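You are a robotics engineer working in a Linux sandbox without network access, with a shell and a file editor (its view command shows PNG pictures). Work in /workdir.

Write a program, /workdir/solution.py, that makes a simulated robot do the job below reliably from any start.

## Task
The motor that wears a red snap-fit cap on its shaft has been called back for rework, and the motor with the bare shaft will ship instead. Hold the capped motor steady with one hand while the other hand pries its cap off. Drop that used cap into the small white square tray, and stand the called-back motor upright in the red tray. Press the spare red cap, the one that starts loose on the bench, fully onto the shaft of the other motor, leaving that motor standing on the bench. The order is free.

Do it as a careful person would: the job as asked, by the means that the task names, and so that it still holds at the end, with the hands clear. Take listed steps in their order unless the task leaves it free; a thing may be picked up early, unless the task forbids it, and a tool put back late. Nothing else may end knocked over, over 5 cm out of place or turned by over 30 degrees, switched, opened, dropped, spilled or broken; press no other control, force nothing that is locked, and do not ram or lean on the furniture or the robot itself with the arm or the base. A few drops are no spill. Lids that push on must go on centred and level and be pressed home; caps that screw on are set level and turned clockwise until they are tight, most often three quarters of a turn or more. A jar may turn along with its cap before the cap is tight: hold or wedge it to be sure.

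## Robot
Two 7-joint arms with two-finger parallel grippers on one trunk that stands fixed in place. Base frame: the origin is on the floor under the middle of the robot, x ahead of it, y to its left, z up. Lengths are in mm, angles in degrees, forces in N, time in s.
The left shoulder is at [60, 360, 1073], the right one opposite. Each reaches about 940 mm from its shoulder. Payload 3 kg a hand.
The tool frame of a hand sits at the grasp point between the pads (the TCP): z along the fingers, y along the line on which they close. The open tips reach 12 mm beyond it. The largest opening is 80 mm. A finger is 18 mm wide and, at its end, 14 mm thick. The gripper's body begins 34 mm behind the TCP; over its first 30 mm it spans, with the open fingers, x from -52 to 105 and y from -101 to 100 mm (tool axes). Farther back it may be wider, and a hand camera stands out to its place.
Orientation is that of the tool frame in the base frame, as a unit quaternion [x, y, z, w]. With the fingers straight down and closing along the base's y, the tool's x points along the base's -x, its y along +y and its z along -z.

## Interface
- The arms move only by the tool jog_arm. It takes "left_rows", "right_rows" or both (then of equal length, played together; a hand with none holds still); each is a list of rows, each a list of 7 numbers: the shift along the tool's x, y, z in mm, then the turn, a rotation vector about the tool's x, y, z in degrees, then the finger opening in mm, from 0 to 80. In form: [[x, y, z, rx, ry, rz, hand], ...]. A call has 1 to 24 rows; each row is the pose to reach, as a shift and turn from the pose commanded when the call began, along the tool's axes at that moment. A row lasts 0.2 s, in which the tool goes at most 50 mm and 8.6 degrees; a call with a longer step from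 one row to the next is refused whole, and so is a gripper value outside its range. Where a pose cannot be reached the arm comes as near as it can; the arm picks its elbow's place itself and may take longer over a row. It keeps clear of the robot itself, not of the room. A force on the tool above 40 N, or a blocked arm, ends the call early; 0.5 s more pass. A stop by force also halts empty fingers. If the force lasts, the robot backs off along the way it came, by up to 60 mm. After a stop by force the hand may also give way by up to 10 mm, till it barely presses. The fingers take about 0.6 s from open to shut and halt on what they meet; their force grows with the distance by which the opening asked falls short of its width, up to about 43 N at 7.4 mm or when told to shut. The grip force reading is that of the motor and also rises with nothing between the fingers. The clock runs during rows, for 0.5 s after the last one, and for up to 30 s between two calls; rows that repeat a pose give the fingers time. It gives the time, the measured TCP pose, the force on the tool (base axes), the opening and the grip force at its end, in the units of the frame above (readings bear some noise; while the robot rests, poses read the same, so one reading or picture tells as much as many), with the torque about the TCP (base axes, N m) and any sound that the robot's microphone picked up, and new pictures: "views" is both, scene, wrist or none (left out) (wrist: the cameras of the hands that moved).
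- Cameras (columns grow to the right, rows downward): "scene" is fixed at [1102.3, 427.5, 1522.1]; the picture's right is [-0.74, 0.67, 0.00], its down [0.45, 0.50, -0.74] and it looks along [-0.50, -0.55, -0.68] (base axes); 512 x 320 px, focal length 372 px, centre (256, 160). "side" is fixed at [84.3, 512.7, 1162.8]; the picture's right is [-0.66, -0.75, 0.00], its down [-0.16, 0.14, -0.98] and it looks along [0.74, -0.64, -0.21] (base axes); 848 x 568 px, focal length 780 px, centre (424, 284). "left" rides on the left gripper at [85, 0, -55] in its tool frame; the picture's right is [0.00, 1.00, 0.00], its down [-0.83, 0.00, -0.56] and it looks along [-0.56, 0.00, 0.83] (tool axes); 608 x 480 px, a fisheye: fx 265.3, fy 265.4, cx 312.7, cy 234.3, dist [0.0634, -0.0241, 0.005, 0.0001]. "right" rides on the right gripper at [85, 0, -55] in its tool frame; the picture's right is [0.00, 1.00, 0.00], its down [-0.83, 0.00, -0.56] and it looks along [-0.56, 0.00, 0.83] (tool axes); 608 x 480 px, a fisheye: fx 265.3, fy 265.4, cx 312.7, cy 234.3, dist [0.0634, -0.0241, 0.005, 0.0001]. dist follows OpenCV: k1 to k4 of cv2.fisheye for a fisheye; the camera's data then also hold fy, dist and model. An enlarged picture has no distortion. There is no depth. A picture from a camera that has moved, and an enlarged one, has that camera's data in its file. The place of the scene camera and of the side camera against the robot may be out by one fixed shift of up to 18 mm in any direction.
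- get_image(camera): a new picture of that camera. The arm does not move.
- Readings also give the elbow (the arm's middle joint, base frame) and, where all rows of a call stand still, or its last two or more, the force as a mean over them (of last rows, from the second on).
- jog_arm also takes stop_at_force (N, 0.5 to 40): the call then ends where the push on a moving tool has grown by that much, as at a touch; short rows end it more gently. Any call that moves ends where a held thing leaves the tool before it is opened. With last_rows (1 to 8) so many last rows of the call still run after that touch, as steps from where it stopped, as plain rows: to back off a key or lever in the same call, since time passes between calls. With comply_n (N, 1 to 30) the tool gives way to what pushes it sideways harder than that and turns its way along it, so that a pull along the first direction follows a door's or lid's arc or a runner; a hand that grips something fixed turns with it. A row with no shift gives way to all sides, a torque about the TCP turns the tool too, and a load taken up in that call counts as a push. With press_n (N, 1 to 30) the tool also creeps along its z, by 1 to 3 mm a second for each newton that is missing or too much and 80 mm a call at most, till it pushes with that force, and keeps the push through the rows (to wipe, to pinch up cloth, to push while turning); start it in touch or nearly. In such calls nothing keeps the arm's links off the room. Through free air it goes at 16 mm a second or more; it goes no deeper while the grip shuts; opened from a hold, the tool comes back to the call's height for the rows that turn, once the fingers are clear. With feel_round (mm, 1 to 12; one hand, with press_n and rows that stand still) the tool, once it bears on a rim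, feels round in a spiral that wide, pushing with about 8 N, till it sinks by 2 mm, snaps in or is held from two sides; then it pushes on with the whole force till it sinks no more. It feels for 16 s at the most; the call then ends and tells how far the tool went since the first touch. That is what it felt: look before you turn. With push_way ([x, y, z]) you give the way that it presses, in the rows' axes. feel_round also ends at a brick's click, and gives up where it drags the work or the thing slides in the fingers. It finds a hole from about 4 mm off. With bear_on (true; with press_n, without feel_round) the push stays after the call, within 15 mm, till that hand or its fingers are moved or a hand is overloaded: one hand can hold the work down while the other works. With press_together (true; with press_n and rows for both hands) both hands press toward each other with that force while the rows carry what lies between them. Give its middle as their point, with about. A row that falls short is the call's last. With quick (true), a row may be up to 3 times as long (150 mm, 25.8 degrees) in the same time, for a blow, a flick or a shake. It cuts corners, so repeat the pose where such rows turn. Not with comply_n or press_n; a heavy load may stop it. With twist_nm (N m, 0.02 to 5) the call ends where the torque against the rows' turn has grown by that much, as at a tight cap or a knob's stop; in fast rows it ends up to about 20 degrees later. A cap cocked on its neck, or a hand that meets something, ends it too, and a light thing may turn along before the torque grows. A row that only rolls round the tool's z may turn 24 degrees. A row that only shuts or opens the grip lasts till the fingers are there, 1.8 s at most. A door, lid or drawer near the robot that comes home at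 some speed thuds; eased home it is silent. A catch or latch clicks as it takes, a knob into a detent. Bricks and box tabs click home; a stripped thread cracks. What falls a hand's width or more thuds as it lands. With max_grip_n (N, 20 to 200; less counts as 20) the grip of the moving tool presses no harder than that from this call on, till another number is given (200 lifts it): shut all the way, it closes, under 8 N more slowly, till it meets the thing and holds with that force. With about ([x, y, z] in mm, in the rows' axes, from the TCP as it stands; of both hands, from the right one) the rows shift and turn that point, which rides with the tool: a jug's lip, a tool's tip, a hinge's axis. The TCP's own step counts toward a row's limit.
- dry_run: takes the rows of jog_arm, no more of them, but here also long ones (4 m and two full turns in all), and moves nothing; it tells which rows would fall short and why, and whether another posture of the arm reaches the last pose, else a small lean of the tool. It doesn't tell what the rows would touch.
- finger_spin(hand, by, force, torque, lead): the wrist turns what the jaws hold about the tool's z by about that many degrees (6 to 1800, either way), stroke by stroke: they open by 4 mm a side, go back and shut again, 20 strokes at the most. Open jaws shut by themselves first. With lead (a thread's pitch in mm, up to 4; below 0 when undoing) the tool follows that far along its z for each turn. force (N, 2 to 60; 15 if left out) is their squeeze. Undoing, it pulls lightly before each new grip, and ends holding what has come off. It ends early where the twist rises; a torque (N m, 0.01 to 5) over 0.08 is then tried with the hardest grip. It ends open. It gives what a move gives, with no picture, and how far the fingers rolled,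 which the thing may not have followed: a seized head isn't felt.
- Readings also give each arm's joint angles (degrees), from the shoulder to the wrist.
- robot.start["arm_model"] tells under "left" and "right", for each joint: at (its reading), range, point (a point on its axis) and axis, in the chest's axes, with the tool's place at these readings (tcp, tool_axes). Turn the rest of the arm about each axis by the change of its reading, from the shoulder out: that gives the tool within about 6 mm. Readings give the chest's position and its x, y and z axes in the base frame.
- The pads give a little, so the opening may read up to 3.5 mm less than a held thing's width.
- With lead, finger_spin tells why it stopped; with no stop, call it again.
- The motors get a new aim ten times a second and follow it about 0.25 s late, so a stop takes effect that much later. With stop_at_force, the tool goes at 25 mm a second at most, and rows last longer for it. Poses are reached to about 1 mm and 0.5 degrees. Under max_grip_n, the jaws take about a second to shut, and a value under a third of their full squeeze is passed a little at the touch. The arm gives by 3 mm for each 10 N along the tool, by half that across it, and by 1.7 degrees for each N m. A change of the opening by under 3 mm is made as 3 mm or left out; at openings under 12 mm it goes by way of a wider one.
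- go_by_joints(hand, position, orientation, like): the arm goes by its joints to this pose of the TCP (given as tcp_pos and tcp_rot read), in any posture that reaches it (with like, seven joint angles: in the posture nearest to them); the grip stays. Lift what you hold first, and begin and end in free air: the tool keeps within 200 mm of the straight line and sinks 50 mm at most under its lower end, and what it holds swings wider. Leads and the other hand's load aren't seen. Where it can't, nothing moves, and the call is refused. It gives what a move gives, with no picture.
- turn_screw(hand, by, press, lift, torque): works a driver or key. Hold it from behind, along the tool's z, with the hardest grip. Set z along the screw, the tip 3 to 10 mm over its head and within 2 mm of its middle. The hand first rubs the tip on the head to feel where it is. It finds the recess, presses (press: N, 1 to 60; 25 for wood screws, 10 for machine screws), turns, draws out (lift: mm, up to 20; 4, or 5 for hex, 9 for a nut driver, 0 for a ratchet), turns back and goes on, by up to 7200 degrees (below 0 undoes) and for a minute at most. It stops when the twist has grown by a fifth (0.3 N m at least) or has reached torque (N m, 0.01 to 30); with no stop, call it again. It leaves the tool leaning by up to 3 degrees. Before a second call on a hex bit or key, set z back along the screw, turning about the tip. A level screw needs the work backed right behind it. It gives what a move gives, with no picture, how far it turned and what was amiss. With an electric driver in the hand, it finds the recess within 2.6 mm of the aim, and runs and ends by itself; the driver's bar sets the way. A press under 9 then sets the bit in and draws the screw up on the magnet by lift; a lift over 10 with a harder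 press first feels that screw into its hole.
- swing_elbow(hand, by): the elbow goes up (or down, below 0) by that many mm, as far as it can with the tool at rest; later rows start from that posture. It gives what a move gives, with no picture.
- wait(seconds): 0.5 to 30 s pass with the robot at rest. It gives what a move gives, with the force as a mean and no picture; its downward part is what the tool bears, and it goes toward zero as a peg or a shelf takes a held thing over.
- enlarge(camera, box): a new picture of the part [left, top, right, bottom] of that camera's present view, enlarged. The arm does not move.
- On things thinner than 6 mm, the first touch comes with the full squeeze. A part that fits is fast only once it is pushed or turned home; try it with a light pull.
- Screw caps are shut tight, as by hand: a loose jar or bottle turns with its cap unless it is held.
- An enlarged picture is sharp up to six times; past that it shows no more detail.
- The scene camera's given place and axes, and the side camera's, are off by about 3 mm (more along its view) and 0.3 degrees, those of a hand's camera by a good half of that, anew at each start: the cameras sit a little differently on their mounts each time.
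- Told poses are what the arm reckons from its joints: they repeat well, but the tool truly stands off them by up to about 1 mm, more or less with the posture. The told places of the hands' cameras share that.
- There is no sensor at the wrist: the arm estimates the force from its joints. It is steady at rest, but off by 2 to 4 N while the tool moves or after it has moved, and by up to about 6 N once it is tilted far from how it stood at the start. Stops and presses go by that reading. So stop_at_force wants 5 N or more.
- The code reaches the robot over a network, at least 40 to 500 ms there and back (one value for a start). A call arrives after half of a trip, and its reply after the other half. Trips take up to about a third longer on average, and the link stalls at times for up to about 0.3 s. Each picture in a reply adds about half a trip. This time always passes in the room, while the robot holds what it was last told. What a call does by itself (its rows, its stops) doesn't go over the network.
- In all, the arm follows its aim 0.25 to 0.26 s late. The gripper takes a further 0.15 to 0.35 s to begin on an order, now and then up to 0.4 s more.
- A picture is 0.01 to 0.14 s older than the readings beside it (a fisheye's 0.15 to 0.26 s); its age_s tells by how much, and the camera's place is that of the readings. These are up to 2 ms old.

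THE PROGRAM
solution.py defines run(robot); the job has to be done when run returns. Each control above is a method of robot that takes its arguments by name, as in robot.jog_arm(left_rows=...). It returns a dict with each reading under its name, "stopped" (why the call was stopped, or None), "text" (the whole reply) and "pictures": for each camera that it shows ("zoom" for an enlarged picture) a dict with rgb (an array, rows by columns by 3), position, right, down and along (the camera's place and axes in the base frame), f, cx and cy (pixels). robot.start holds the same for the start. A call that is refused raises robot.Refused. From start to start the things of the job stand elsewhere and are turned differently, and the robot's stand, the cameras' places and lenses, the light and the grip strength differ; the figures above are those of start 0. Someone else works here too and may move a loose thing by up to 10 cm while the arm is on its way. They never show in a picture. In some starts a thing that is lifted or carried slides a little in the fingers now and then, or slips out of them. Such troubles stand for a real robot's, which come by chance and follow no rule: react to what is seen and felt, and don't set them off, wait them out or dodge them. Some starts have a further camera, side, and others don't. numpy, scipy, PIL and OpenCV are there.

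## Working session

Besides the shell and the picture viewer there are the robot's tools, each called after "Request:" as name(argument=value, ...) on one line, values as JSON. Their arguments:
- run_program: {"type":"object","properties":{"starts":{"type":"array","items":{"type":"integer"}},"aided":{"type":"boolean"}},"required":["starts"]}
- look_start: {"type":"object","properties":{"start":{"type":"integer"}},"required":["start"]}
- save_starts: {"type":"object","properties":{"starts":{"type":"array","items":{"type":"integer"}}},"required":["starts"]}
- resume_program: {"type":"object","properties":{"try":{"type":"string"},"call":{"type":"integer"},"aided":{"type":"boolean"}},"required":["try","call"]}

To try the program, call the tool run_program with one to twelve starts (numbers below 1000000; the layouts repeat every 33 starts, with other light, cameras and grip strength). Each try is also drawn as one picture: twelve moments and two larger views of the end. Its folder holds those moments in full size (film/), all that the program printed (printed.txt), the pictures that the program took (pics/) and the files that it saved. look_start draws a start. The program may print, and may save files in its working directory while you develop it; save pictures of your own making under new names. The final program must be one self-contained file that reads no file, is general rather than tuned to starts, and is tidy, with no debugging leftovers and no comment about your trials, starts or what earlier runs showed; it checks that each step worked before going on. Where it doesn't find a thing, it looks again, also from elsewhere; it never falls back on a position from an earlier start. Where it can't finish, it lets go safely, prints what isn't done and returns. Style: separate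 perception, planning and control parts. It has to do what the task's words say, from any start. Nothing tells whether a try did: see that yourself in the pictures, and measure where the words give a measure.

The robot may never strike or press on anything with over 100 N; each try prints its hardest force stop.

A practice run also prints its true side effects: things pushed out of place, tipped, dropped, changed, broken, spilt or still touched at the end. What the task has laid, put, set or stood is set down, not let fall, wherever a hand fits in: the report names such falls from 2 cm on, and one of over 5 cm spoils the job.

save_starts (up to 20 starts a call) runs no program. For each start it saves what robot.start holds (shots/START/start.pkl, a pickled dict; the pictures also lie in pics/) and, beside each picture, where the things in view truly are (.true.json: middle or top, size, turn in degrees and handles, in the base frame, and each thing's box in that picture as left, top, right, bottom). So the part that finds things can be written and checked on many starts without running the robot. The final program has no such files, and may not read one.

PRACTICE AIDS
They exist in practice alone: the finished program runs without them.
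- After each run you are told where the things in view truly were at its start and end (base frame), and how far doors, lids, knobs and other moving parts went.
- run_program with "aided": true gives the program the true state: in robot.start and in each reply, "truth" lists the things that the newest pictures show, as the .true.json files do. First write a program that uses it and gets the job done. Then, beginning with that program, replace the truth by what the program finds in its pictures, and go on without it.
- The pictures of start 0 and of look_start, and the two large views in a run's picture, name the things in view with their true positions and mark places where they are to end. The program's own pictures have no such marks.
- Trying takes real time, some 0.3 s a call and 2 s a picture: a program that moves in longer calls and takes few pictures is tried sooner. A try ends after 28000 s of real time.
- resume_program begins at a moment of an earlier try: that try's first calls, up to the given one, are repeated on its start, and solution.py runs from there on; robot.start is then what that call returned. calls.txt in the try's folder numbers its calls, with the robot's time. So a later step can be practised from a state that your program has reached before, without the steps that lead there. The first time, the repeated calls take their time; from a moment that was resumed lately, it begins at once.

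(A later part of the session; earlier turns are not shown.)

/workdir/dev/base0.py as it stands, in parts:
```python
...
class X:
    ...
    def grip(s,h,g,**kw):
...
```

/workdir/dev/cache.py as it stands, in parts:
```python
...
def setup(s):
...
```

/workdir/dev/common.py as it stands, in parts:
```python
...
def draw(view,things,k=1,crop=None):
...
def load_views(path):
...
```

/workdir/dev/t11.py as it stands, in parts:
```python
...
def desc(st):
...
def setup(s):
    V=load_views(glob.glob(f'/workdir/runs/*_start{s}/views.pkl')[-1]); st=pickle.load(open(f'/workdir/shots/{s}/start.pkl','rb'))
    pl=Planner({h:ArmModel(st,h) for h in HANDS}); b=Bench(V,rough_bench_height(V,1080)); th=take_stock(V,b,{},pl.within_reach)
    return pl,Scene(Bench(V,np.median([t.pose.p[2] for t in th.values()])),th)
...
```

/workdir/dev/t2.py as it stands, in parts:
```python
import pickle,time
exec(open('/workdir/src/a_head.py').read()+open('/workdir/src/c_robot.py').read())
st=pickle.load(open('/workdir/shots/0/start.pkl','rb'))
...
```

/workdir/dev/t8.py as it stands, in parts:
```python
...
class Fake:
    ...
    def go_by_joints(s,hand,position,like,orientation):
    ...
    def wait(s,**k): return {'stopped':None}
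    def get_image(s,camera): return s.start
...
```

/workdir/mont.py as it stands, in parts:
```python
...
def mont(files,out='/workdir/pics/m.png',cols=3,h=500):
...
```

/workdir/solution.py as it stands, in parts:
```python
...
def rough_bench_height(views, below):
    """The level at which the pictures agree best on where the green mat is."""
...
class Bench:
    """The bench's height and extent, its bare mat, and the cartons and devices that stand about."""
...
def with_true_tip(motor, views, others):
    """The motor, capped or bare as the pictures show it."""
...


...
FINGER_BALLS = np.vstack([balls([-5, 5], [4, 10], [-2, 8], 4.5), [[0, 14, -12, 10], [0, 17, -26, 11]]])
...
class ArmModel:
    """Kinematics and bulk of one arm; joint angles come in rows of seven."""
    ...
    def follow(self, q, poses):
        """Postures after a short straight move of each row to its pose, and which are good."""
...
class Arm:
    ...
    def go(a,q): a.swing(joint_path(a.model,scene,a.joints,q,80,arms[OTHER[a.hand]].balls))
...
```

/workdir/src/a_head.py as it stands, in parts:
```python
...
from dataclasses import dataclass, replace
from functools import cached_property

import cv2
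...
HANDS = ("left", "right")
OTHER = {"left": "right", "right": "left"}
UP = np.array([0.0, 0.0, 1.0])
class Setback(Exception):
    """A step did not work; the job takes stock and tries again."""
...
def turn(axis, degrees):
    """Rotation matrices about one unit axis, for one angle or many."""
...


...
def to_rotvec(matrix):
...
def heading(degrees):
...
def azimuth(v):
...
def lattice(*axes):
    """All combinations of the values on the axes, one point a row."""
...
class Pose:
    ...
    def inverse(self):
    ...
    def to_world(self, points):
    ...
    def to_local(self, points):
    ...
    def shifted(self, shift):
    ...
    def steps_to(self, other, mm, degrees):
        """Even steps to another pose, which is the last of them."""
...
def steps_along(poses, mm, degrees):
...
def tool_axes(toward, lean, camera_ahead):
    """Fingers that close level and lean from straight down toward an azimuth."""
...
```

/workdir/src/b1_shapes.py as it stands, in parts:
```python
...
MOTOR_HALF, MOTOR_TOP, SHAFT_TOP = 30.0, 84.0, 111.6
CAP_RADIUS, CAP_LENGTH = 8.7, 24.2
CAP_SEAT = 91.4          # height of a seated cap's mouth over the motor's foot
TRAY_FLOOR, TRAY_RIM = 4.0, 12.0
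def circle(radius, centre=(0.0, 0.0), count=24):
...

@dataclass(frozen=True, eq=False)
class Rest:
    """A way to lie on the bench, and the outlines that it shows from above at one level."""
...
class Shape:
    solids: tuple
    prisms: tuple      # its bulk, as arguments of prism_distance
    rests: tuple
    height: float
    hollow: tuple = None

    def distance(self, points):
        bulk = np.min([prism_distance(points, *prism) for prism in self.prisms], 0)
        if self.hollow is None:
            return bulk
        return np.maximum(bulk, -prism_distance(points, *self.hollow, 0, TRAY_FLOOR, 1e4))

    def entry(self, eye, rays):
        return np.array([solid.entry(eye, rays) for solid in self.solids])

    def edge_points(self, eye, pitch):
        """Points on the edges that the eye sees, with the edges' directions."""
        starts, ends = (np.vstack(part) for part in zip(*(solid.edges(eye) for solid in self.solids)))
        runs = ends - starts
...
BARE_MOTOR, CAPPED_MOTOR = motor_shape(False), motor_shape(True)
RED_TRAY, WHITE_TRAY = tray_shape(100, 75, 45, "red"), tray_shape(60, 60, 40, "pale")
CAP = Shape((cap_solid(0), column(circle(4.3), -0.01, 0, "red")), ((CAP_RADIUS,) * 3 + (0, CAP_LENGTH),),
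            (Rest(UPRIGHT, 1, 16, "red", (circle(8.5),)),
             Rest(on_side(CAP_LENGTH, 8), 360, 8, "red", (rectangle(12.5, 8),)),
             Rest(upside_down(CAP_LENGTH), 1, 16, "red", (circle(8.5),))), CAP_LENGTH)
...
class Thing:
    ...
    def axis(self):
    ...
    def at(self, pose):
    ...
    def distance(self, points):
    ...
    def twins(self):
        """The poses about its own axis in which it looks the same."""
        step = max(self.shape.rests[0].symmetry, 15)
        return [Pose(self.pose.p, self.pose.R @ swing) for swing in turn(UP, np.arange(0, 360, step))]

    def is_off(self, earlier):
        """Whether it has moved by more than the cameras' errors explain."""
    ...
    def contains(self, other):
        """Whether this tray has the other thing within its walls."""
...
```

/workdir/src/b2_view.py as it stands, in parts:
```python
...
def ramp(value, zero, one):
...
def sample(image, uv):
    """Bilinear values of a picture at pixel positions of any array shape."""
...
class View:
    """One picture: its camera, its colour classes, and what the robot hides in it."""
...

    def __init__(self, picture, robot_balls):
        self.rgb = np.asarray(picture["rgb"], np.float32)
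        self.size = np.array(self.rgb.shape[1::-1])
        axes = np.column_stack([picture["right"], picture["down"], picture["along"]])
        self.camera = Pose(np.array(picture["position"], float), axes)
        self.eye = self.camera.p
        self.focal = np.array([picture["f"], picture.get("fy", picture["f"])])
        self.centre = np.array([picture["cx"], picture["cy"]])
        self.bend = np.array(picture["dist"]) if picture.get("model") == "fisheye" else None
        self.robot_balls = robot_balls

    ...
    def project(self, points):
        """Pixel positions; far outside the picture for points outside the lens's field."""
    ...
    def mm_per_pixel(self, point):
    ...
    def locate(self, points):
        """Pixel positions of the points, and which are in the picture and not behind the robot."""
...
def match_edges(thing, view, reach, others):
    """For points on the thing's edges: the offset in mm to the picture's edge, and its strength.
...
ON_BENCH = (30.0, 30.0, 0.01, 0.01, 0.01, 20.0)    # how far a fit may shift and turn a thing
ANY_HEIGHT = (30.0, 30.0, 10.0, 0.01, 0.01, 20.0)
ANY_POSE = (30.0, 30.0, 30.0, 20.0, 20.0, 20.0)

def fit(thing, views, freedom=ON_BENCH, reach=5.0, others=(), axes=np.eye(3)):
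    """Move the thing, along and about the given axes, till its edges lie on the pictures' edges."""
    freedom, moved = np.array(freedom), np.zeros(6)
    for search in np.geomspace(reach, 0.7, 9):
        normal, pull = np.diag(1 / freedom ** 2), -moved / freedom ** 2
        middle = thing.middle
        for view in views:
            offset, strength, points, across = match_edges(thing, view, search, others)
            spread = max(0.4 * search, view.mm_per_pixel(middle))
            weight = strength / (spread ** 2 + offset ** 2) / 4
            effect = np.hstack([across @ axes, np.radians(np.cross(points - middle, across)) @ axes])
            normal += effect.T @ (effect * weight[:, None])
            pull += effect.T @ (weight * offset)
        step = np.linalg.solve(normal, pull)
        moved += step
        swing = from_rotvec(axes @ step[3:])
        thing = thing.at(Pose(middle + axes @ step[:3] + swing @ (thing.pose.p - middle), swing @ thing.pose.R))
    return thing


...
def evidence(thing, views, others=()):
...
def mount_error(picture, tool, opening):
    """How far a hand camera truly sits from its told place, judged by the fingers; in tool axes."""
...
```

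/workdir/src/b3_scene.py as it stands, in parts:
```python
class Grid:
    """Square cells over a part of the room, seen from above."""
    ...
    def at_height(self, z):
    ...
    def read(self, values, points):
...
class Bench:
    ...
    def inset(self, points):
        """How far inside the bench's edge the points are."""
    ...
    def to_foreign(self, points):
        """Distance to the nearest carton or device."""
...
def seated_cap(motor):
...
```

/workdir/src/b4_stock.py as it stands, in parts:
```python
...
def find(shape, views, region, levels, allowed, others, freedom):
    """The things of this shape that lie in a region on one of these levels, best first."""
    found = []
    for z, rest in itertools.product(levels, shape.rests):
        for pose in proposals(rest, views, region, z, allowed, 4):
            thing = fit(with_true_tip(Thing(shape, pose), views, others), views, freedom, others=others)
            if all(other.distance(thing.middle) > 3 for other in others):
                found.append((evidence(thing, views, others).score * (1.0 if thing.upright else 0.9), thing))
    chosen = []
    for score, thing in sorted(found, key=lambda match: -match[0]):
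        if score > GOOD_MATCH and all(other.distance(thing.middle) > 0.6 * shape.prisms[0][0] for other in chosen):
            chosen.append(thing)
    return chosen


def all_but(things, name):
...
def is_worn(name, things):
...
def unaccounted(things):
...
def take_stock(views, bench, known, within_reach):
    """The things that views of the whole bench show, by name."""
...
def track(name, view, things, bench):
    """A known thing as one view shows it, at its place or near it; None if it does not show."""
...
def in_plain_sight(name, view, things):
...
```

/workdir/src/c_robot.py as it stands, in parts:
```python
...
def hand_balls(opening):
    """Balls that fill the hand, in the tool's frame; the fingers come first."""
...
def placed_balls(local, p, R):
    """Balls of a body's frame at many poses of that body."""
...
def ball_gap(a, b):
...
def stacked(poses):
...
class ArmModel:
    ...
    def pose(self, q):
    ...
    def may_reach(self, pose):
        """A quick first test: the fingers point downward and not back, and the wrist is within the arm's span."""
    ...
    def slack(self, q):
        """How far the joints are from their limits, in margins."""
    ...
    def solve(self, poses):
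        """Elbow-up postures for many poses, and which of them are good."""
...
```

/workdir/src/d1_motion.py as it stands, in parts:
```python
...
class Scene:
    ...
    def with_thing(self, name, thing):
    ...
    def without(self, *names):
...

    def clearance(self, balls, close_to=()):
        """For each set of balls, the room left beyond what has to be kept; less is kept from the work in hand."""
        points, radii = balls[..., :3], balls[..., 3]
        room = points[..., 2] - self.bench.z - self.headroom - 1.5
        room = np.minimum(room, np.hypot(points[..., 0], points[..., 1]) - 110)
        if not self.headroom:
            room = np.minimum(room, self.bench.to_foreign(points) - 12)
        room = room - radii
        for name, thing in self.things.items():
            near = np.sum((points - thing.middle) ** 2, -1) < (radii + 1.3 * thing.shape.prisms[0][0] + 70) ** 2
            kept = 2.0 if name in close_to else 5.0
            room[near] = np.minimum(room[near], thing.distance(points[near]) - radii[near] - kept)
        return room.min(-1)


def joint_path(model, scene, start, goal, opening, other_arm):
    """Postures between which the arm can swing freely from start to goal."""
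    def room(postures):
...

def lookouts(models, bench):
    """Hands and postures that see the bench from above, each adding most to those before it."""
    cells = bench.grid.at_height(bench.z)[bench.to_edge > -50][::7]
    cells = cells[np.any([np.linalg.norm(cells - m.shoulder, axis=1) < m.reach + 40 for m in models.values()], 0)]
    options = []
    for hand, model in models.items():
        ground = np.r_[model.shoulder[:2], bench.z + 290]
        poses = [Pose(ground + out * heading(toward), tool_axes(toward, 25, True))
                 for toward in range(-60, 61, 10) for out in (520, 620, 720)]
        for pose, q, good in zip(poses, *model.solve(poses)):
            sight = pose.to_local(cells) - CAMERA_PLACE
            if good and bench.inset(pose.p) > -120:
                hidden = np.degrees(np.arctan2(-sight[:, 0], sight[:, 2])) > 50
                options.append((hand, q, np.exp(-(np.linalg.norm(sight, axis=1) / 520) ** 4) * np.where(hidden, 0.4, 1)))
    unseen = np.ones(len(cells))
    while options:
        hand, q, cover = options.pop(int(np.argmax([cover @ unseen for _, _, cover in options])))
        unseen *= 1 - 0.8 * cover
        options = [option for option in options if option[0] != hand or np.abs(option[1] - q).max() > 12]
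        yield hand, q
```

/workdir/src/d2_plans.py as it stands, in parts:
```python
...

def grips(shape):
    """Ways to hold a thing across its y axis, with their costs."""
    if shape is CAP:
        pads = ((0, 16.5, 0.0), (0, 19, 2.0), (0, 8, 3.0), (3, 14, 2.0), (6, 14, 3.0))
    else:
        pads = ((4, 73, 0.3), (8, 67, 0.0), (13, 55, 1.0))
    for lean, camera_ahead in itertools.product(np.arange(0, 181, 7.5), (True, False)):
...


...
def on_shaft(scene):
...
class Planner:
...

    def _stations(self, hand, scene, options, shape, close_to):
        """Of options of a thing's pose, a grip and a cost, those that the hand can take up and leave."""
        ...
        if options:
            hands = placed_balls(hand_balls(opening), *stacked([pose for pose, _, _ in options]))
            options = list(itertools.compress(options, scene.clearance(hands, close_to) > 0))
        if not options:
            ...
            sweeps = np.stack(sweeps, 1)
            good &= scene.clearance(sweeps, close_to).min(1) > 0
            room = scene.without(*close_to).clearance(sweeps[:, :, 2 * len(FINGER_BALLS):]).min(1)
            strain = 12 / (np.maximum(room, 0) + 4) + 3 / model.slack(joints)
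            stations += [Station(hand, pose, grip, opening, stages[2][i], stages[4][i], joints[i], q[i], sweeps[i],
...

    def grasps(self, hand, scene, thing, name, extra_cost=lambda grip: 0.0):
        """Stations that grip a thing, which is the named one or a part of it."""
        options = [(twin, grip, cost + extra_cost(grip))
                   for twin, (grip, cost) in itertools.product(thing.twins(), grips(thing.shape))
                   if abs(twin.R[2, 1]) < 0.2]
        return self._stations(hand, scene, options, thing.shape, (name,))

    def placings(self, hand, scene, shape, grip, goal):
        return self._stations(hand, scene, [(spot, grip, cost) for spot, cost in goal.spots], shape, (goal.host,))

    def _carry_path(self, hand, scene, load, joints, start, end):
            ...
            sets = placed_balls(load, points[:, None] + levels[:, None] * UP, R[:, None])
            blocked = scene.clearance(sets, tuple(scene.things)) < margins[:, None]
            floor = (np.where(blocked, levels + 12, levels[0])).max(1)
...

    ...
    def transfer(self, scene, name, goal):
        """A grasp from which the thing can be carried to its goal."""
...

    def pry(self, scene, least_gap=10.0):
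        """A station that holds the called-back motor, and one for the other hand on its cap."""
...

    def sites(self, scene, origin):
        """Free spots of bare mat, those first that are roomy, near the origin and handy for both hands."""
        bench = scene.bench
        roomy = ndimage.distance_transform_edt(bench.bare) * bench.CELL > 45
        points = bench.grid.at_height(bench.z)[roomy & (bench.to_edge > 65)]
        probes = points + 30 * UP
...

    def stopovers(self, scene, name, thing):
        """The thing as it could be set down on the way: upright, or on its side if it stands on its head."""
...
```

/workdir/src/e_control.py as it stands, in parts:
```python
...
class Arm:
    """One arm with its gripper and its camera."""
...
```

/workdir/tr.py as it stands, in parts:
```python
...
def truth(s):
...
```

View /workdir/pics/m.png

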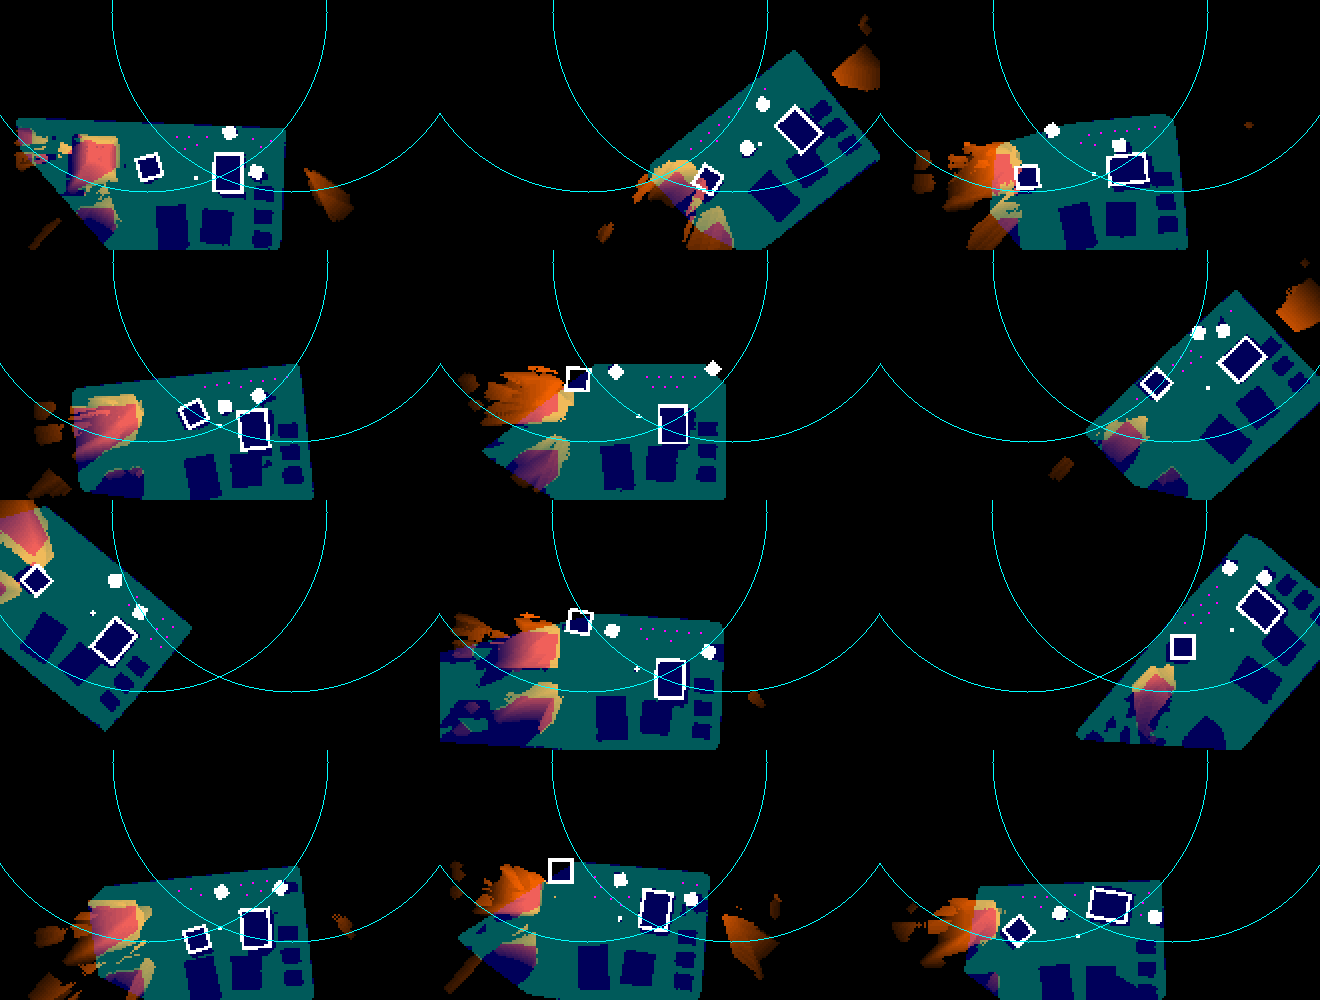

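```bash
cd /workdir && cat > dev/t13.py <<'E'
exec(open('/workdir/dev/cache.py').read())
from tr import truth
S=(0,4,5,7,8,18,20,21,27,30,32)
D=[]
for s in S:
    pl,sc=setup(s); V=load_views(f'/workdir/runs/009_start{s}/views.pkl'); B=[x for x in truth(s) if x['name']=='finished motor'][0]['foot_top_z'][0]
    D.append((sc,V,B,[(v.focal.copy(),v.centre.copy()) for v in V]))
for k,c in ((1,(0,0)),(1.004,(0,0)),(0.996,(0,0)),(1,(-.5,-.5)),(1,(.5,.5))):
    Z=[];E=[]
    for sc,V,B,O in D:
        for v,(f,cc) in zip(V,O): v.focal=f*k; v.centre=cc+c
        z=[]
        for n in ('rework','shipping','spare','tray','cup'):
            t=fit(sc.things[n],V,ANY_HEIGHT,2.0); z.append(t.pose.p[2]-B)
            if n in('rework','shipping','spare'):
              for v in V:
                o,w,_,_=match_edges(t,v,1,()); E.append((np.sum(w*np.minimum(np.abs(o)/v.mm_per_pixel(t.middle),1.5)),w.sum()))
        Z.append(z)
    E=np.sum(E,0); print(k,c,np.mean(Z,0),np.std(Z,0),E[0]/E[1])
E
python dev/t13.py
```

```text
1 (0, 0) [-2.   -1.66 -1.2  -2.2  -1.72] [1.05 0.98 0.61 0.85 0.6 ] 0.6131201230201223
1.004 (0, 0) [-3.41 -2.92 -2.91 -4.24 -3.52] [1.23 0.83 0.58 0.74 0.59] 0.6014430970348837
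0.996 (0, 0) [-0.53 -0.36  0.58 -0.06  0.27] [1.03 1.16 0.68 1.04 0.8 ] 0.6396149785362004
1 (-0.5, -0.5) [-1.7  -1.09 -0.82 -2.35 -0.95] [0.76 0.76 0.59 0.65 0.76] 0.5913216671187701
1 (0.5, 0.5) [-2.03 -2.04 -1.36 -1.69 -2.31] [1.23 1.29 0.83 1.26 0.7 ] 0.6670311013271898
```

```bash
cd /workdir && sed -i 's/self.centre = np.array(\[picture\["cx"\], picture\["cy"\]\])/self.centre = np.array([picture["cx"], picture["cy"]]) - 0.5/' src/b2_view.py && cat runs/009_start0/pics/006_left.json | tr -d ' \n' | cut -c1-600; echo; cat > dev/t14.py <<'E'
exec(open('/workdir/dev/cache.py').read())
import json
class Fake: pass
errs=[]
for s in (0,4,5,7,8,17,18,20,21,27,30,32):
    d=f'/workdir/runs/009_start{s}'; L=pickle.load(open(d+'/views.pkl','rb'))
    r=Fake(); r.start=pickle.load(open(f'/workdir/shots/{s}/start.pkl','rb')); arms={h:Arm(r,h,r.start) for h in HANDS}; P=r.start['pictures']
    err={h:mount_error(P[h],a.pose,a.width) for h,a in arms.items()}; errs+=err.values()
    ec={h:View(P[h],None).camera.R.T@a.pose.R@err[h] for h,a in arms.items()}
    F=[f for f in sorted(glob.glob(d+'/pics/*.json')) if f.endswith(('left.json','right.json'))]
    for l,f in zip(L,F):
        j=json.load(open(f)); j=j.get('camera',j) if isinstance(j.get('camera'),dict) else j; h=f.split('_')[-1][:-5]; R=l['camera'][1]
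        p=np.array(j['position'])+R@ec[h]; assert np.linalg.norm(p-l['eye'])<3
        l['camera']=(p,R); l['eye']=p; l['centre']=np.array([j['cx'],j['cy']])-.5
    pickle.dump(L,open(d+'/views.pkl','wb'))
print(np.mean(errs,0),np.std(errs,0))
E
python dev/t14.py && sed -i 's/for k,c in .*/for k,c in ((1,(0,0)),(1.003,(0,0)),(0.997,(0,0)),(1,(-.5,0)),(1,(0,-.5)),(1,(0,.5))):/' dev/t13.py && python dev/t13.py
```

```text
{"position":[787.8,94.5,1188.6],"right":[-0.3363,-0.9418,-0.0016],"down":[-0.9293,0.3315,0.1625],"along":[-0.1525,0.0561,-0.9867],"f":265.3,"cx":312.7,"cy":234.3,"fy":265.4,"dist":[0.0634,-0.0241,0.005,0.0001],"model":"fisheye","age_s":0.21}

[ 0.2  -0.55 -0.06] [1.1  0.89 1.68]
1 (0, 0) [-1.77 -1.22 -0.9  -2.39 -1.03] [0.76 0.82 0.57 0.67 0.86] 0.589162459457164
1.003 (0, 0) [-2.78 -2.12 -2.13 -3.83 -2.34] [0.91 0.77 0.57 0.67 0.78] 0.5924267274118079
0.997 (0, 0) [-0.74 -0.29  0.35 -0.89  0.28] [0.67 0.91 0.54 0.69 0.98] 0.6021437377740914
1 (-0.5, 0) [-2.06 -1.22 -0.94 -2.86 -0.85] [0.72 0.76 0.63 0.69 1.08] 0.6161795519036903
1 (0, -0.5) [-1.1  -0.63 -0.46 -2.02 -0.45] [0.79 0.72 0.58 0.71 0.87] 0.5990008666522163
1 (0, 0.5) [-2.41 -1.77 -1.3  -2.74 -1.56] [0.96 0.99 0.63 0.76 0.91] 0.6079937463116585
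```

```bash
cd /workdir && python - <<'E'
p='src/d1_motion.py'; s=open(p).read()
s=s.replace('''    def clearance(self, balls, close_to=()):
        """For each set of balls, the room left beyond what has to be kept; less is kept from the work in hand."""''','''    def clearance(self, balls):
        """For each set of balls, the room left beyond what has to be kept."""''')
s=s.replace('''            kept = 2.0 if name in close_to else 5.0
            room[near] = np.minimum(room[near], thing.distance(points[near]) - radii[near] - kept)''','''            room[near] = np.minimum(room[near], thing.distance(points[near]) - radii[near] - 3)''')
s=s.replace("        for name, thing in self.things.items():\n            near","        for thing in self.things.values():\n            near")
open(p,'w').write(s)
p='src/d2_plans.py'; s=open(p).read()
s=s.replace("scene.clearance(hands, close_to)","scene.clearance(hands)").replace("scene.clearance(sweeps, close_to)","scene.clearance(sweeps)").replace(", tuple(scene.things))",")")
s=s.replace("options, shape, close_to):","options, shape, work):").replace("thing.shape, (name,))","thing.shape, name)").replace("shape, (goal.host,))","shape, goal.host)")
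s=s.replace('''            room = scene.without(*close_to).clearance(sweeps[:, :, 2 * len(FINGER_BALLS):]).min(1)
            strain = 12 / (np.maximum(room, 0) + 4) + 3 / model.slack(joints)''','''            room = scene.without(work).clearance(sweeps[:, :, 2 * len(FINGER_BALLS):]).min(1)
            strain = 20 / (np.maximum(room, 0) + 3) + 3 / (np.maximum(least, 0) + 2) + 3 / model.slack(joints)''')
s=s.replace('''            good &= scene.clearance(sweeps).min(1) > 0
''','''            least = scene.clearance(sweeps).min(1)
            good &= least > 0
''')
s=s.replace("pads = ((0, 16.5, 0.0), (0, 19, 2.0), (0, 8, 3.0), (3, 14, 2.0), (6, 14, 3.0))","""pads = {1: ((0, 17, 0.0), (0, 21, 1.5)), 0: ((4, 14, 0.0), (6, 14, 1.0)), -1: ((0, 8, 0.0),)}[round(thing.axis[2])]""")
s=s.replace("def grips(shape):","def grips(thing):").replace("    if shape is CAP:\n        pads","    if thing.shape is CAP:\n        pads").replace("grips(thing.shape)","grips(thing)")
s=s.replace("pads = ((4, 73, 0.3), (8, 67, 0.0), (13, 55, 1.0))","pads = ((4, 73, 0.3), (8, 67, 0.0), (13, 67, 0.8), (13, 55, 1.0))")
a=s.index("    def pry("); b=s.index("    def sites(")
s=s[:a]+'''    def pry(self, scene, pullers, least_gap=9.0):
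        """A station that holds the called-back motor, and one for the other hand on its cap."""
        motor, best, lowest = scene.things["rework"], None, np.inf
        for hand in pullers if motor.upright else ():
            holds = self.grasps(OTHER[hand], scene, motor, "rework")
            pulls = self.grasps(hand, scene, seated_cap(motor), "rework") if holds else []
            for hold, pull in itertools.product(holds, pulls):
                spare = lowest - hold.cost - pull.cost
                if spare > 90 / 25 and ball_gap(hold.sweep[0], pull.sweep[0]) > max(least_gap, 90 / spare):
                    gap = min(ball_gap(hold.sweep[0], np.vstack(pull.sweep)),
                              ball_gap(np.vstack(hold.sweep), pull.sweep[-1]) - 10, 25)
                    if gap > max(least_gap, 90 / spare):
                        best, lowest = (hold, pull), hold.cost + pull.cost + 90 / gap
        return best

'''+s[b:]
s=s.replace("bench.CELL > 45","bench.CELL > 40").replace("bench.to_edge > 65","bench.to_edge > 55")
open(p,'w').write(s)
E
cat > dev/t15.py <<'E'
exec(open('/workdir/dev/cache.py').read())
for s in map(int,sys.argv[1:]):
    pl,sc=setup(s)
    t=time.time(); print('start',s,'  spare',desc(pl.transfer(sc,'spare',on_shaft(sc))),round(time.time()-t,1))
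    sc=sc.without('spare')
    for h in HANDS:
        t=time.time(); pr=pl.pry(sc,[h]); print('  pry',h,pr and [desc(x) for x in pr],pr and round(ball_gap(pr[0].sweep[0],np.vstack(pr[1].sweep))),round(time.time()-t,1))
    if s in (4,17,21,18):
        for n,m in enumerate(pl.stopovers(sc,'rework',sc.things['rework'])):
            s2=sc.with_thing('rework',m); pr=pl.pry(s2,HANDS)
            if pr or n%3==0 and n<9: print('     stopover',n,m.pose.p,pr and [desc(x) for x in pr],pr and round(ball_gap(pr[0].sweep[0],np.vstack(pr[1].sweep))))
            if s==18 and n>3: break
E
export OMP_NUM_THREADS=1 OPENBLAS_NUM_THREADS=1; rm /tmp/scene*.pkl; (timeout 550 python dev/t15.py 0 4 5 7 8 17 > /tmp/a.txt 2>&1 & timeout 550 python dev/t15.py 18 20 21 27 30 32 > /tmp/b.txt 2>&1; wait); cat /tmp/a.txt /tmp/b.txt
```

```text
start 0   spare r az64 lean38 A h17 c3.0 0.4
  pry left None None 0.0
  pry right None None 0.1
start 4   spare l az-75 lean37 A h17 c2.1 0.4
  pry left None None 0.0
  pry right None None 0.1
     stopover 0 [610.   280.   794.84] ['l az-65 lean75 A h67 c1.3', 'r az100 lean68 A h17 c1.1'] 25
     stopover 1 [610.   280.   794.84] ['r az55 lean60 A h67 c2.6', 'l az-125 lean68 A h17 c1.7'] 22
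     stopover 2 [610.   280.   794.84] ['r az85 lean68 A h67 c1.6', 'l az-95 lean60 A h17 c0.9'] 25
     stopover 3 [650.   230.   794.84] ['l az-71 lean68 A h67 c1.3', 'r az94 lean68 A h17 c1.3'] 23
     stopover 4 [650.   230.   794.84] ['l az-131 lean60 A h67 c2.2', 'r az64 lean60 B h17 c1.7'] 22
     stopover 5 [650.   230.   794.84] ['r az79 lean68 A h67 c1.7', 'l az-101 lean60 A h17 c0.9'] 25
     stopover 6 [570.   330.   794.84] ['l az-60 lean75 A h67 c1.4', 'r az105 lean68 A h17 c1.2'] 25
     stopover 7 [570.   330.   794.84] ['l az-120 lean68 A h67 c1.7', 'r az60 lean52 B h17 c1.5'] 23
     stopover 8 [570.   330.   794.84] ['r az90 lean68 A h67 c1.6', 'l az-90 lean60 A h17 c1.0'] 25
     stopover 9 [530.   380.   794.84] ['l az-54 lean82 A h67 c1.7', 'r az96 lean68 A h17 c1.2'] 27
     stopover 10 [530.   380.   794.84] ['l az-114 lean75 A h67 c1.6', 'r az81 lean45 B h17 c1.2'] 25
     stopover 11 [530.   380.   794.84] ['l az-84 lean68 A h67 c1.2', 'r az96 lean68 A h17 c1.2'] 25
     stopover 12 [490.   430.   794.84] ['l az-49 lean82 A h67 c1.8', 'r az101 lean75 A h17 c1.5'] 26
     stopover 13 [490.   430.   794.84] ['l az-109 lean68 A h67 c1.1', 'r az71 lean60 B h17 c1.6'] 25
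     stopover 14 [490.   430.   794.84] ['l az-79 lean68 A h67 c1.2', 'r az101 lean75 A h17 c1.5'] 25
     stopover 15 [690.   190.   794.84] ['l az-75 lean68 A h67 c1.3', 'r az90 lean82 A h17 c1.8'] 22
     stopover 16 [690.   190.   794.84] ['r az45 lean52 A h67 c2.6', 'l az-120 lean68 B h17 c1.8'] 17
     stopover 17 [690.   190.   794.84] ['r az75 lean60 A h67 c1.4', 'l az-105 lean68 B h17 c1.4'] 24
     stopover 18 [730.   140.   794.84] ['l az-79 lean68 A h67 c2.3', 'r az71 lean68 B h17 c2.6'] 22
     stopover 20 [730.   140.   794.84] ['r az71 lean68 A h67 c2.6', 'l az-79 lean75 A h17 c2.0'] 22
start 5   spare r az62 lean45 A h17 c3.6 0.4
  pry left ['r az99 lean68 A h67 c1.7', 'l az-81 lean60 A h17 c1.1'] 25 1.0
  pry right ['l az-81 lean67 A h67 c1.6', 'r az99 lean60 A h17 c1.2'] 25 0.7
start 7   spare NONE 0.1
  pry left ['r az36 lean60 A h67 c3.3', 'l az-114 lean67 A h17 c1.3'] 17 1.6
  pry right ['l az-54 lean67 A h67 c2.4', 'r az96 lean60 A h17 c1.7'] 22 0.7
start 8   spare r az90 lean38 A h17 c2.0 0.4
  pry left ['r az46 lean53 A h67 c3.1', 'l az-119 lean82 A h17 c1.0'] 18 1.7
  pry right ['l az-134 lean82 A h67 c1.6', 'r az76 lean38 B h17 c1.0'] 26 0.6
start 17   spare l az97 lean37 A h17 c1.6 0.8
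  pry left None None 0.0
  pry right None None 0.1
     stopover 0 [520.   390.   798.18] ['l az-143 lean82 A h67 c1.6', 'r az67 lean52 B h17 c1.4'] 27
     stopover 1 [520.   390.   798.18] ['l az-113 lean75 A h67 c3.4', 'r az82 lean52 B h17 c1.2'] 25
     stopover 2 [520.   390.   798.18] ['r az97 lean68 A h67 c1.7', 'l az-83 lean60 A h17 c1.6'] 25
     stopover 3 [560.   430.   798.18] None None
     stopover 6 [560.   350.   798.18] ['l az-148 lean75 A h67 c1.7', 'r az62 lean60 B h17 c1.9'] 23
     stopover 7 [560.   350.   798.18] ['l az-118 lean75 A h67 c1.6', 'r az77 lean45 B h17 c1.2'] 25
     stopover 8 [560.   350.   798.18] ['l az-88 lean68 A h67 c1.5', 'r az92 lean68 A h17 c1.4'] 25
     stopover 9 [740.   160.   798.18] ['l az-78 lean60 A h67 c3.9', 'r az72 lean68 B h17 c2.2'] 17
     stopover 10 [740.   160.   798.18] ['r az42 lean60 B h73 c4.3', 'l az-138 lean15 A h21 c4.1'] 10
     stopover 11 [740.   160.   798.18] ['r az72 lean75 A h67 c3.6', 'l az-48 lean45 B h17 c1.8'] 19
     stopover 12 [500.   450.   798.18] ['l az-138 lean75 A h67 c1.4', 'r az72 lean60 B h17 c2.1'] 23
     stopover 13 [500.   450.   798.18] ['l az-108 lean68 A h67 c4.5', 'r az87 lean68 A h17 c2.0'] 25
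     stopover 14 [500.   450.   798.18] ['l az-168 lean82 A h55 c3.6', 'r az72 lean68 B h21 c3.6'] 20
     stopover 21 [600.   390.   798.18] ['l az-147 lean68 A h67 c2.3', 'r az63 lean60 B h17 c2.6'] 22
     stopover 22 [600.   390.   798.18] ['l az-117 lean75 A h67 c1.3', 'r az78 lean68 A h17 c2.2'] 25
     stopover 23 [600.   390.   798.18] ['l az-87 lean68 A h67 c1.1', 'r az78 lean68 A h17 c2.2'] 23
start 18   spare r az92 lean38 A h17 c1.6 0.7
  pry left ['r az64 lean68 A h67 c2.7', 'l az-86 lean67 A h17 c1.5'] 22 0.4
  pry right None None 0.1
     stopover 0 [ 630.   -220.    804.95] ['r az71 lean68 A h67 c1.2', 'l az-109 lean68 A h17 c1.1'] 25
     stopover 1 [ 630.   -220.    804.95] ['r az101 lean68 A h67 c1.1', 'l az-79 lean60 A h17 c1.2'] 25
     stopover 2 [ 630.   -220.    804.95] ['r az131 lean75 A h67 c1.4', 'l az-64 lean45 B h17 c1.2'] 25
     stopover 3 [ 580.   -280.    804.95] ['l az-116 lean68 A h67 c1.4', 'r az64 lean60 A h17 c1.1'] 25
     stopover 4 [ 580.   -280.    804.95] ['r az94 lean68 A h67 c1.1', 'l az-86 lean60 A h17 c1.2'] 25
start 20   spare r az79 lean38 A h17 c2.0 0.5
  pry left ['r az63 lean68 A h67 c3.0', 'l az-102 lean67 A h17 c1.0'] 23 0.8
  pry right ['l az-117 lean60 A h67 c1.6', 'r az63 lean68 B h17 c2.0'] 24 0.3
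start 21   spare l az107 lean37 A h17 c1.6 0.8
  pry left None None 0.0
  pry right None None 0.2
     stopover 0 [520.   480.   796.24] None None
     stopover 3 [480.   520.   796.24] None None
     stopover 6 [570.   440.   796.24] None None
start 27   spare NONE 0.1
  pry left ['r az56 lean67 A h67 c4.0', 'l az-124 lean60 A h17 c1.2'] 25 1.4
  pry right ['l az-124 lean60 A h67 c1.7', 'r az56 lean67 B h17 c2.0'] 24 0.4
start 30   spare r az89 lean37 A h17 c2.0 0.5
  pry left ['r az103 lean53 A h67 c4.6', 'l az-62 lean82 A h17 c1.4'] 18 1.4
  pry right ['l az-77 lean82 A h67 c2.1', 'r az73 lean38 B h17 c1.3'] 26 0.4
start 32   spare r az14 lean38 A h17 c4.5 0.2
  pry left None None 0.0
  pry right None None 0.1
```

```bash
cd /workdir && cat > dev/t16.py <<'E'
exec(open('/workdir/dev/cache.py').read())
pl,sc=setup(27)
for h in HANDS:
    P=[t@g for t in sc.things['spare'].twins() for g,c in grips(sc.things['spare'])]; m=pl.models[h]; ok=m.solve(P)[1]
    P=list(itertools.compress(P,ok)); B=placed_balls(hand_balls(34),*stacked(P)); c=sc.clearance(B)
    for i in np.argsort(-c)[:3]: z=P[i].R[:,2]; print('   az',round(azimuth(z)),'lean',round(np.degrees(np.arccos(-z[2]))),P[i].R[2,0]>0,c[i].round(1),{n:float((t.distance(B[i,:,:3])-B[i,:,3]).min().round()) for n,t in sc.things.items()})
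pl,sc=setup(21); b=sc.bench
print([ (p[:2],int(np.linalg.norm(p-pl.models['right'].shoulder))) for p in itertools.islice(pl.sites(sc.without('rework','spare'),sc.things['rework'].middle),8)])
V=load_views('/workdir/runs/009_start21/views.pkl'); g=Grid((200,0),(1000,900),2); P=g.at_height(b.z)
L=[v.locate(P) for v in V]; im=(sum(sample(v.rgb,uv)*s[...,None] for v,(uv,s) in zip(V,L))/np.maximum(sum(s for _,s in L),1)[...,None]).astype(np.uint8)
im2=im.copy(); im2[np.abs(b.inset(P))<2]=255; im2[g.read(b.bare*1.,P)<.5,2]=200; im2[b.to_foreign(P+30*UP)<5,0]=255
mont([im,im2],cols=2,h=500)
E
python dev/t16.py
```

```text
   az -32 lean 45 True -3.8 {'tray': -1.0, 'shipping': 16.0, 'rework': 160.0, 'cup': 35.0, 'spare': 8.0}
   az -32 lean 45 True -3.8 {'tray': -1.0, 'shipping': 13.0, 'rework': 158.0, 'cup': 35.0, 'spare': 8.0}
   az -32 lean 53 True -6.0 {'tray': -3.0, 'shipping': -1.0, 'rework': 135.0, 'cup': 35.0, 'spare': 8.0}
   az 13 lean 38 True 0.8 {'tray': 13.0, 'shipping': 30.0, 'rework': 209.0, 'cup': 4.0, 'spare': 8.0}
   az 13 lean 45 True -0.4 {'tray': 13.0, 'shipping': 15.0, 'rework': 206.0, 'cup': 3.0, 'spare': 8.0}
   az 28 lean 38 True -0.7 {'tray': 27.0, 'shipping': 37.0, 'rework': 221.0, 'cup': 2.0, 'spare': 8.0}
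[(array([520., 480.]), 996), (array([480., 520.]), 1013), (array([570., 440.]), 988), (array([550., 530.]), 1053), (array([440., 560.]), 1033), (array([510., 570.]), 1069), (array([760., 280.]), 988), (array([600., 490.]), 1044)]
```

View /workdir/pics/m.png

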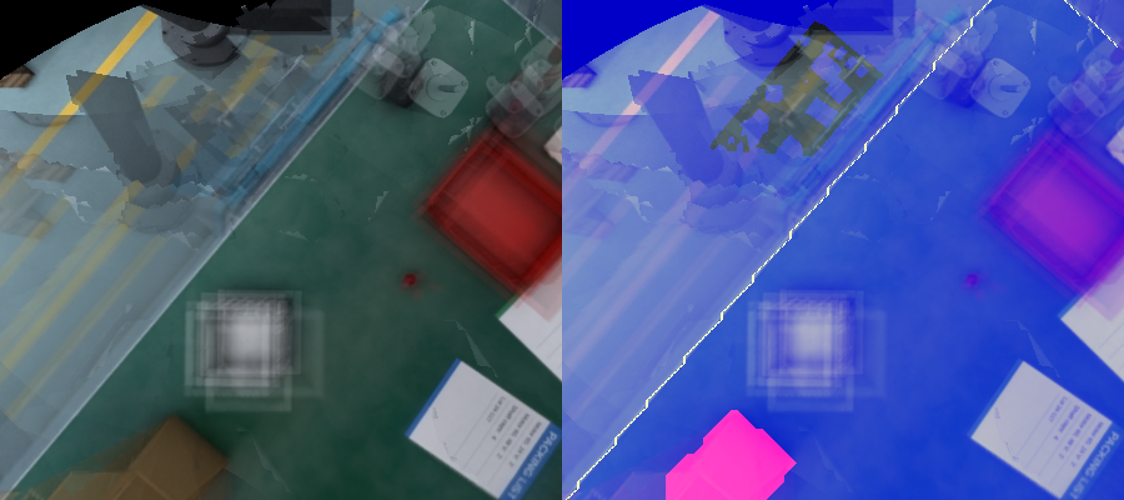

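```bash
cd /workdir && cat > src/d2_plans.py <<'E'
OPEN, OPEN_FOR_CAP = 80.0, 34.0
PAD_AHEAD = 3.0      # from the TCP to the middle of the pads
LIFT = 28.0          # straight up from any work; enough to clear a cap of its shaft


@dataclass(frozen=True, eq=False)
class Station:
    """A hand at its work on a thing, with its way in and out."""
    hand: str
    pose: Pose
    grip: Pose               # the tool in the thing's frame
    opening: float
    near: Pose               # from here the hand takes its last look
    far: Pose                # here it swings in
    joints: np.ndarray
    far_joints: np.ndarray
    sweep: np.ndarray        # the arm's balls at each stage of that way, from the work outward
    cost: float


@dataclass(frozen=True, eq=False)
class Goal:
    host: str                # the thing that takes the load; None for the bench
    spots: Callable          # from that thing to the poses in which the load may end, with their costs


@dataclass(frozen=True, eq=False)
class Transfer:
    name: str
    grasp: Station
    goal: Goal


@dataclass(frozen=True, eq=False)
class Pry:
    hold: Station
    pull: Station


def grips(thing):
    """Ways to hold a thing across its y axis, with their costs."""
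    if thing.shape is not CAP:
        pads = ((4, 73, 0.3), (8, 67, 0.0), (13, 67, 0.8), (13, 55, 1.0))
    elif abs(thing.axis[2]) < 0.7:
        pads = ((4, 14, 0.0), (6, 14, 1.0))
    else:
        pads = ((0, 17, 0.0), (0, 21, 1.5)) if thing.axis[2] > 0 else ((0, 8, 0.0),)
    for lean, camera_ahead in itertools.product(np.arange(0, 181, 7.5), (True, False)):
        axes = tool_axes(0, lean, camera_ahead)
        for back, height, cost in pads:
            yield Pose(np.array([-back, 0, height]) - PAD_AHEAD * axes[:, 2], axes), cost


def grip_frames(thing):
    """The thing's frames in which a grip may be taken; a loose cap also follows pads that are a little askew."""
    frames = [(twin, 0.0) for twin in thing.twins() if abs(twin.R[2, 1]) < 0.1]
    if thing.shape is CAP and thing.upright:
        tilts = [Pose(17 * (UP - R[:, 2]), R) for R in turn((1, 0, 0), [-6, 6])]
        frames += [(twin @ tilt, 3.0) for twin, _ in frames for tilt in tilts]
    return frames


def pressing_cost(grip):
    """A cap is aimed best with the camera nearly over it."""
    camera = grip.R @ CAMERA_PLACE
    return abs(np.degrees(np.arctan2(camera[0], camera[2])) - 18) / 10


def any_twin(thing):
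    return [(twin, 0.0) for twin in thing.twins()]


def tray_spots(tray):
    spots = []
    for x, y, yaw in lattice(np.linspace(-48, 48, 5), np.linspace(-22, 22, 5), np.arange(0, 360, 15)):
        spot = Pose(np.array([x, y, TRAY_FLOOR]), turn(UP, yaw))
        to_wall = (tray.shape.hollow - np.abs(spot.to_world(BARE_MOTOR.balls[:, :3])[:, :2])).min()
        if to_wall > 8:
            spots.append((tray.pose @ spot, 40 / to_wall + np.hypot(x, y) / 40))
    return spots


def cup_spots(cup):
    inward, spots = -heading(azimuth(cup.middle)), []
    tilts = turn((0, 1, 0), np.arange(-30, 181, 15))
    for shift, height, yaw in lattice([0, 25], [24, 36, 50], np.arange(0, 360, 20)):
        middle = cup.pose.p + shift * inward + height * UP
        spots += [(Pose(middle - R[:, 2] * CAP_LENGTH / 2, R), shift / 20 + height / 8 - R[2, 2])
                  for R in turn(UP, yaw) @ tilts]
    return spots


ON_SHAFT = Goal("shipping", lambda motor: any_twin(seated_cap(motor)))
IN_TRAY, IN_CUP = Goal("tray", tray_spots), Goal("cup", cup_spots)


def on_bench(*things):
    return Goal(None, lambda _: [(twin, rank / 3) for rank, thing in enumerate(things) for twin in thing.twins()])


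def cheapest_first(stations):
    return sorted(stations, key=lambda station: station.cost)


class Planner:
    """Chooses hands, grips and ways; each plan is None where there is none."""

    def __init__(self, models):
        self.models = models

    def hands_for(self, point, leeway):
        return [hand for hand, model in self.models.items()
                if np.linalg.norm(point - model.shoulder) < model.reach + leeway]

    def _stations(self, hand, scene, options, shape, work):
        """Of options of a thing's pose, a grip and a cost, those that the hand can take up and leave."""
        model, opening = self.models[hand], OPEN_FOR_CAP if shape is CAP else OPEN
        options = [(spot @ grip, grip, cost) for spot, grip, cost in options]
        options = [option for option in options if model.may_reach(option[0])]
        if options:
            hands = placed_balls(hand_balls(opening), *stacked([pose for pose, _, _ in options]))
            options = list(itertools.compress(options, scene.clearance(hands) > 0))
        if not options:
            return []
        joints, good = model.solve([pose for pose, _, _ in options])
        options, joints, stations = list(itertools.compress(options, good)), joints[good], []
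        for backward in (True, False):
            if not options:
                break
            poses = [pose for pose, _, _ in options]
            stages = [[pose.shifted(mm * (-pose.R[:, 2] if backward else UP)) for pose in poses] for mm in (18, 38, 60)]
            stages += [[pose.shifted(mm * (UP - 0.3 * heading(azimuth(pose.p - model.shoulder)))) for pose in stages[2]]
                       for mm in (35, 90)]
            q, good, sweeps = joints, np.ones(len(poses), bool), [model.balls(joints, opening)]
            for stage in [[pose.shifted(LIFT * UP) for pose in poses]] + stages:
                q, met = model.follow(q, stage)
                good &= met
                sweeps.append(model.balls(q, opening))
            sweeps = np.stack(sweeps, 1)
            least = scene.clearance(sweeps).min(1)
            good &= least > 0
            around = scene.without(work).clearance(sweeps[:, :, 2 * len(FINGER_BALLS):]).min(1)
            strain = 20 / (np.maximum(around, 0) + 3) + 3 / (np.maximum(least, 0) + 2) + 3 / model.slack(joints)
            stations += [Station(hand, pose, grip, opening, stages[2][i], stages[4][i], joints[i], q[i], sweeps[i],
                                 cost + strain[i]) for i, (pose, grip, cost) in enumerate(options) if good[i]]
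            options, joints = list(itertools.compress(options, ~good)), joints[~good]
        return cheapest_first(stations)

    def _grasps(self, hand, scene, name, thing, frames, grip_cost=lambda grip: 0.0):
        """Stations that grip a thing, which is the named one or a part of it."""
        options = [(frame, grip, cost + more + grip_cost(grip)) for grip, cost in grips(thing) for frame, more in frames
                   if frame.R[2] @ grip.R[:, 2] < 0]
        return self._stations(hand, scene, options, thing.shape, name)

    def placings(self, hand, scene, shape, grip, goal):
        options = [(spot, grip, cost) for spot, cost in goal.spots(scene.things.get(goal.host))]
        return self._stations(hand, scene, options, shape, goal.host)

    def delivery(self, scene, shape, placings, joints, start):
        """The best of the placings to which a held thing can be carried, and the way there."""
        def effort(station):
            return station.cost + np.abs(station.joints - joints).max() / 60

        for station in sorted(placings, key=effort)[:4]:
            model, held = self.models[station.hand], station.grip.inverse()
            load = np.vstack([hand_balls(shape.width), placed_balls(shape.balls, held.p, held.R)])
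            for path in low_paths(scene, load, start, station.pose):
                postures = model.trace(joints, path + [station.pose, station.near, station.far])
                if postures is not None and scene.clearance(model.balls(postures, shape.width)).min() > -1:
                    return station, path
        return None

    def transfer(self, scene, name, goal):
        """A grasp from which the thing can be carried to its goal."""
        thing, rest = scene.things[name], scene.without(name)
        grip_cost = pressing_cost if goal is ON_SHAFT else lambda grip: 0.0
        grasps = [grasp for hand in HANDS for grasp in self._grasps(hand, scene, name, thing, grip_frames(thing), grip_cost)]
        placings = {}
        for grasp in cheapest_first(grasps):
            if (grasp.hand, grasp.grip) not in placings and sum(map(bool, placings.values())) < 6:
                placings[grasp.hand, grasp.grip] = self.placings(grasp.hand, rest, thing.shape, grasp.grip, goal)
        grasps = [grasp for grasp in grasps if placings.get((grasp.hand, grasp.grip))]
        for grasp in sorted(grasps, key=lambda grasp: grasp.cost + placings[grasp.hand, grasp.grip][0].cost)[:10]:
            if self.delivery(rest, thing.shape, placings[grasp.hand, grasp.grip], grasp.joints, grasp.pose):
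                return Transfer(name, grasp, goal)
        return None

    def pry(self, scene, pullers):
        """A station that holds the called-back motor, and one for the other hand on its cap."""
        motor, best, lowest = scene.things["rework"], None, np.inf
        cap = seated_cap(motor)
        for hand in pullers if motor.upright else ():
            holds = self._grasps(OTHER[hand], scene, "rework", motor, any_twin(motor))
            pulls = self._grasps(hand, scene, "rework", cap, any_twin(cap)) if holds else []
            for hold, pull in itertools.product(holds, pulls):
                needed = max(90 / max(lowest - hold.cost - pull.cost, 1), 9)
                if needed < 25 and ball_gap(hold.sweep[0], pull.sweep[0]) > needed:
                    gap = min(ball_gap(hold.sweep[0], np.vstack(pull.sweep)),
                              ball_gap(np.vstack(hold.sweep), pull.sweep[-1]) - 10, 25)
                    if gap > needed:
                        best, lowest = Pry(hold, pull), hold.cost + pull.cost + 90 / gap
        return best

    def _sites(self, scene, origin):
        """Free spots of bare mat, those first that are roomy, near the origin and handy for both hands."""
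        bench = scene.bench
        level = ndimage.distance_transform_edt(bench.bare | (bench.to_edge < 15)) * bench.CELL > 35
        points = bench.grid.at_height(bench.z)[level & (bench.to_edge > 35)]
        probes = points + 30 * UP
        room = np.min([bench.to_foreign(probes)] + [thing.distance(probes) for thing in scene.things.values()], 0)
        cost = np.linalg.norm(points - origin, axis=1) / 200 + 3 * ramp(room, 150, 50) + 3 * ramp(bench.inset(points), 100, 35)
        for model in self.models.values():
            stretch = np.linalg.norm(points + MOTOR_TOP * UP - model.shoulder, axis=1) / model.reach
            cost += 4 * ramp(stretch, 0.8, 0.96) + 100 * ramp(stretch, 0.96, 1.5)
        cost[room < 50] = np.inf
        while np.isfinite(cost).any():
            site = points[cost.argmin()]
            cost[np.linalg.norm(points - site, axis=1) < 45] = np.inf
            yield site

    def stopovers(self, scene, name):
        """The thing as it could be set down on the way: upright, or on its side if it stands on its head."""
        thing = scene.things[name]
        rest = thing.shape.rests[int(thing.axis[2] < -0.7)]
        return [thing.at(Pose(site, turn(UP, azimuth(site) + yaw)) @ rest.pose)
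                for site in itertools.islice(self._sites(scene.without(name), thing.middle), 10)
                for yaw in np.arange(0, rest.symmetry, 22.5)]

    def next_step(self, scene, chores):
        """The first chore that can be done at once; else a transfer that opens the way for one."""
        for _, plan in chores:
            if step := plan(scene):
                return step
        for name, plan in chores + [("shipping", plan) for _, plan in chores if "shipping" in scene.things]:
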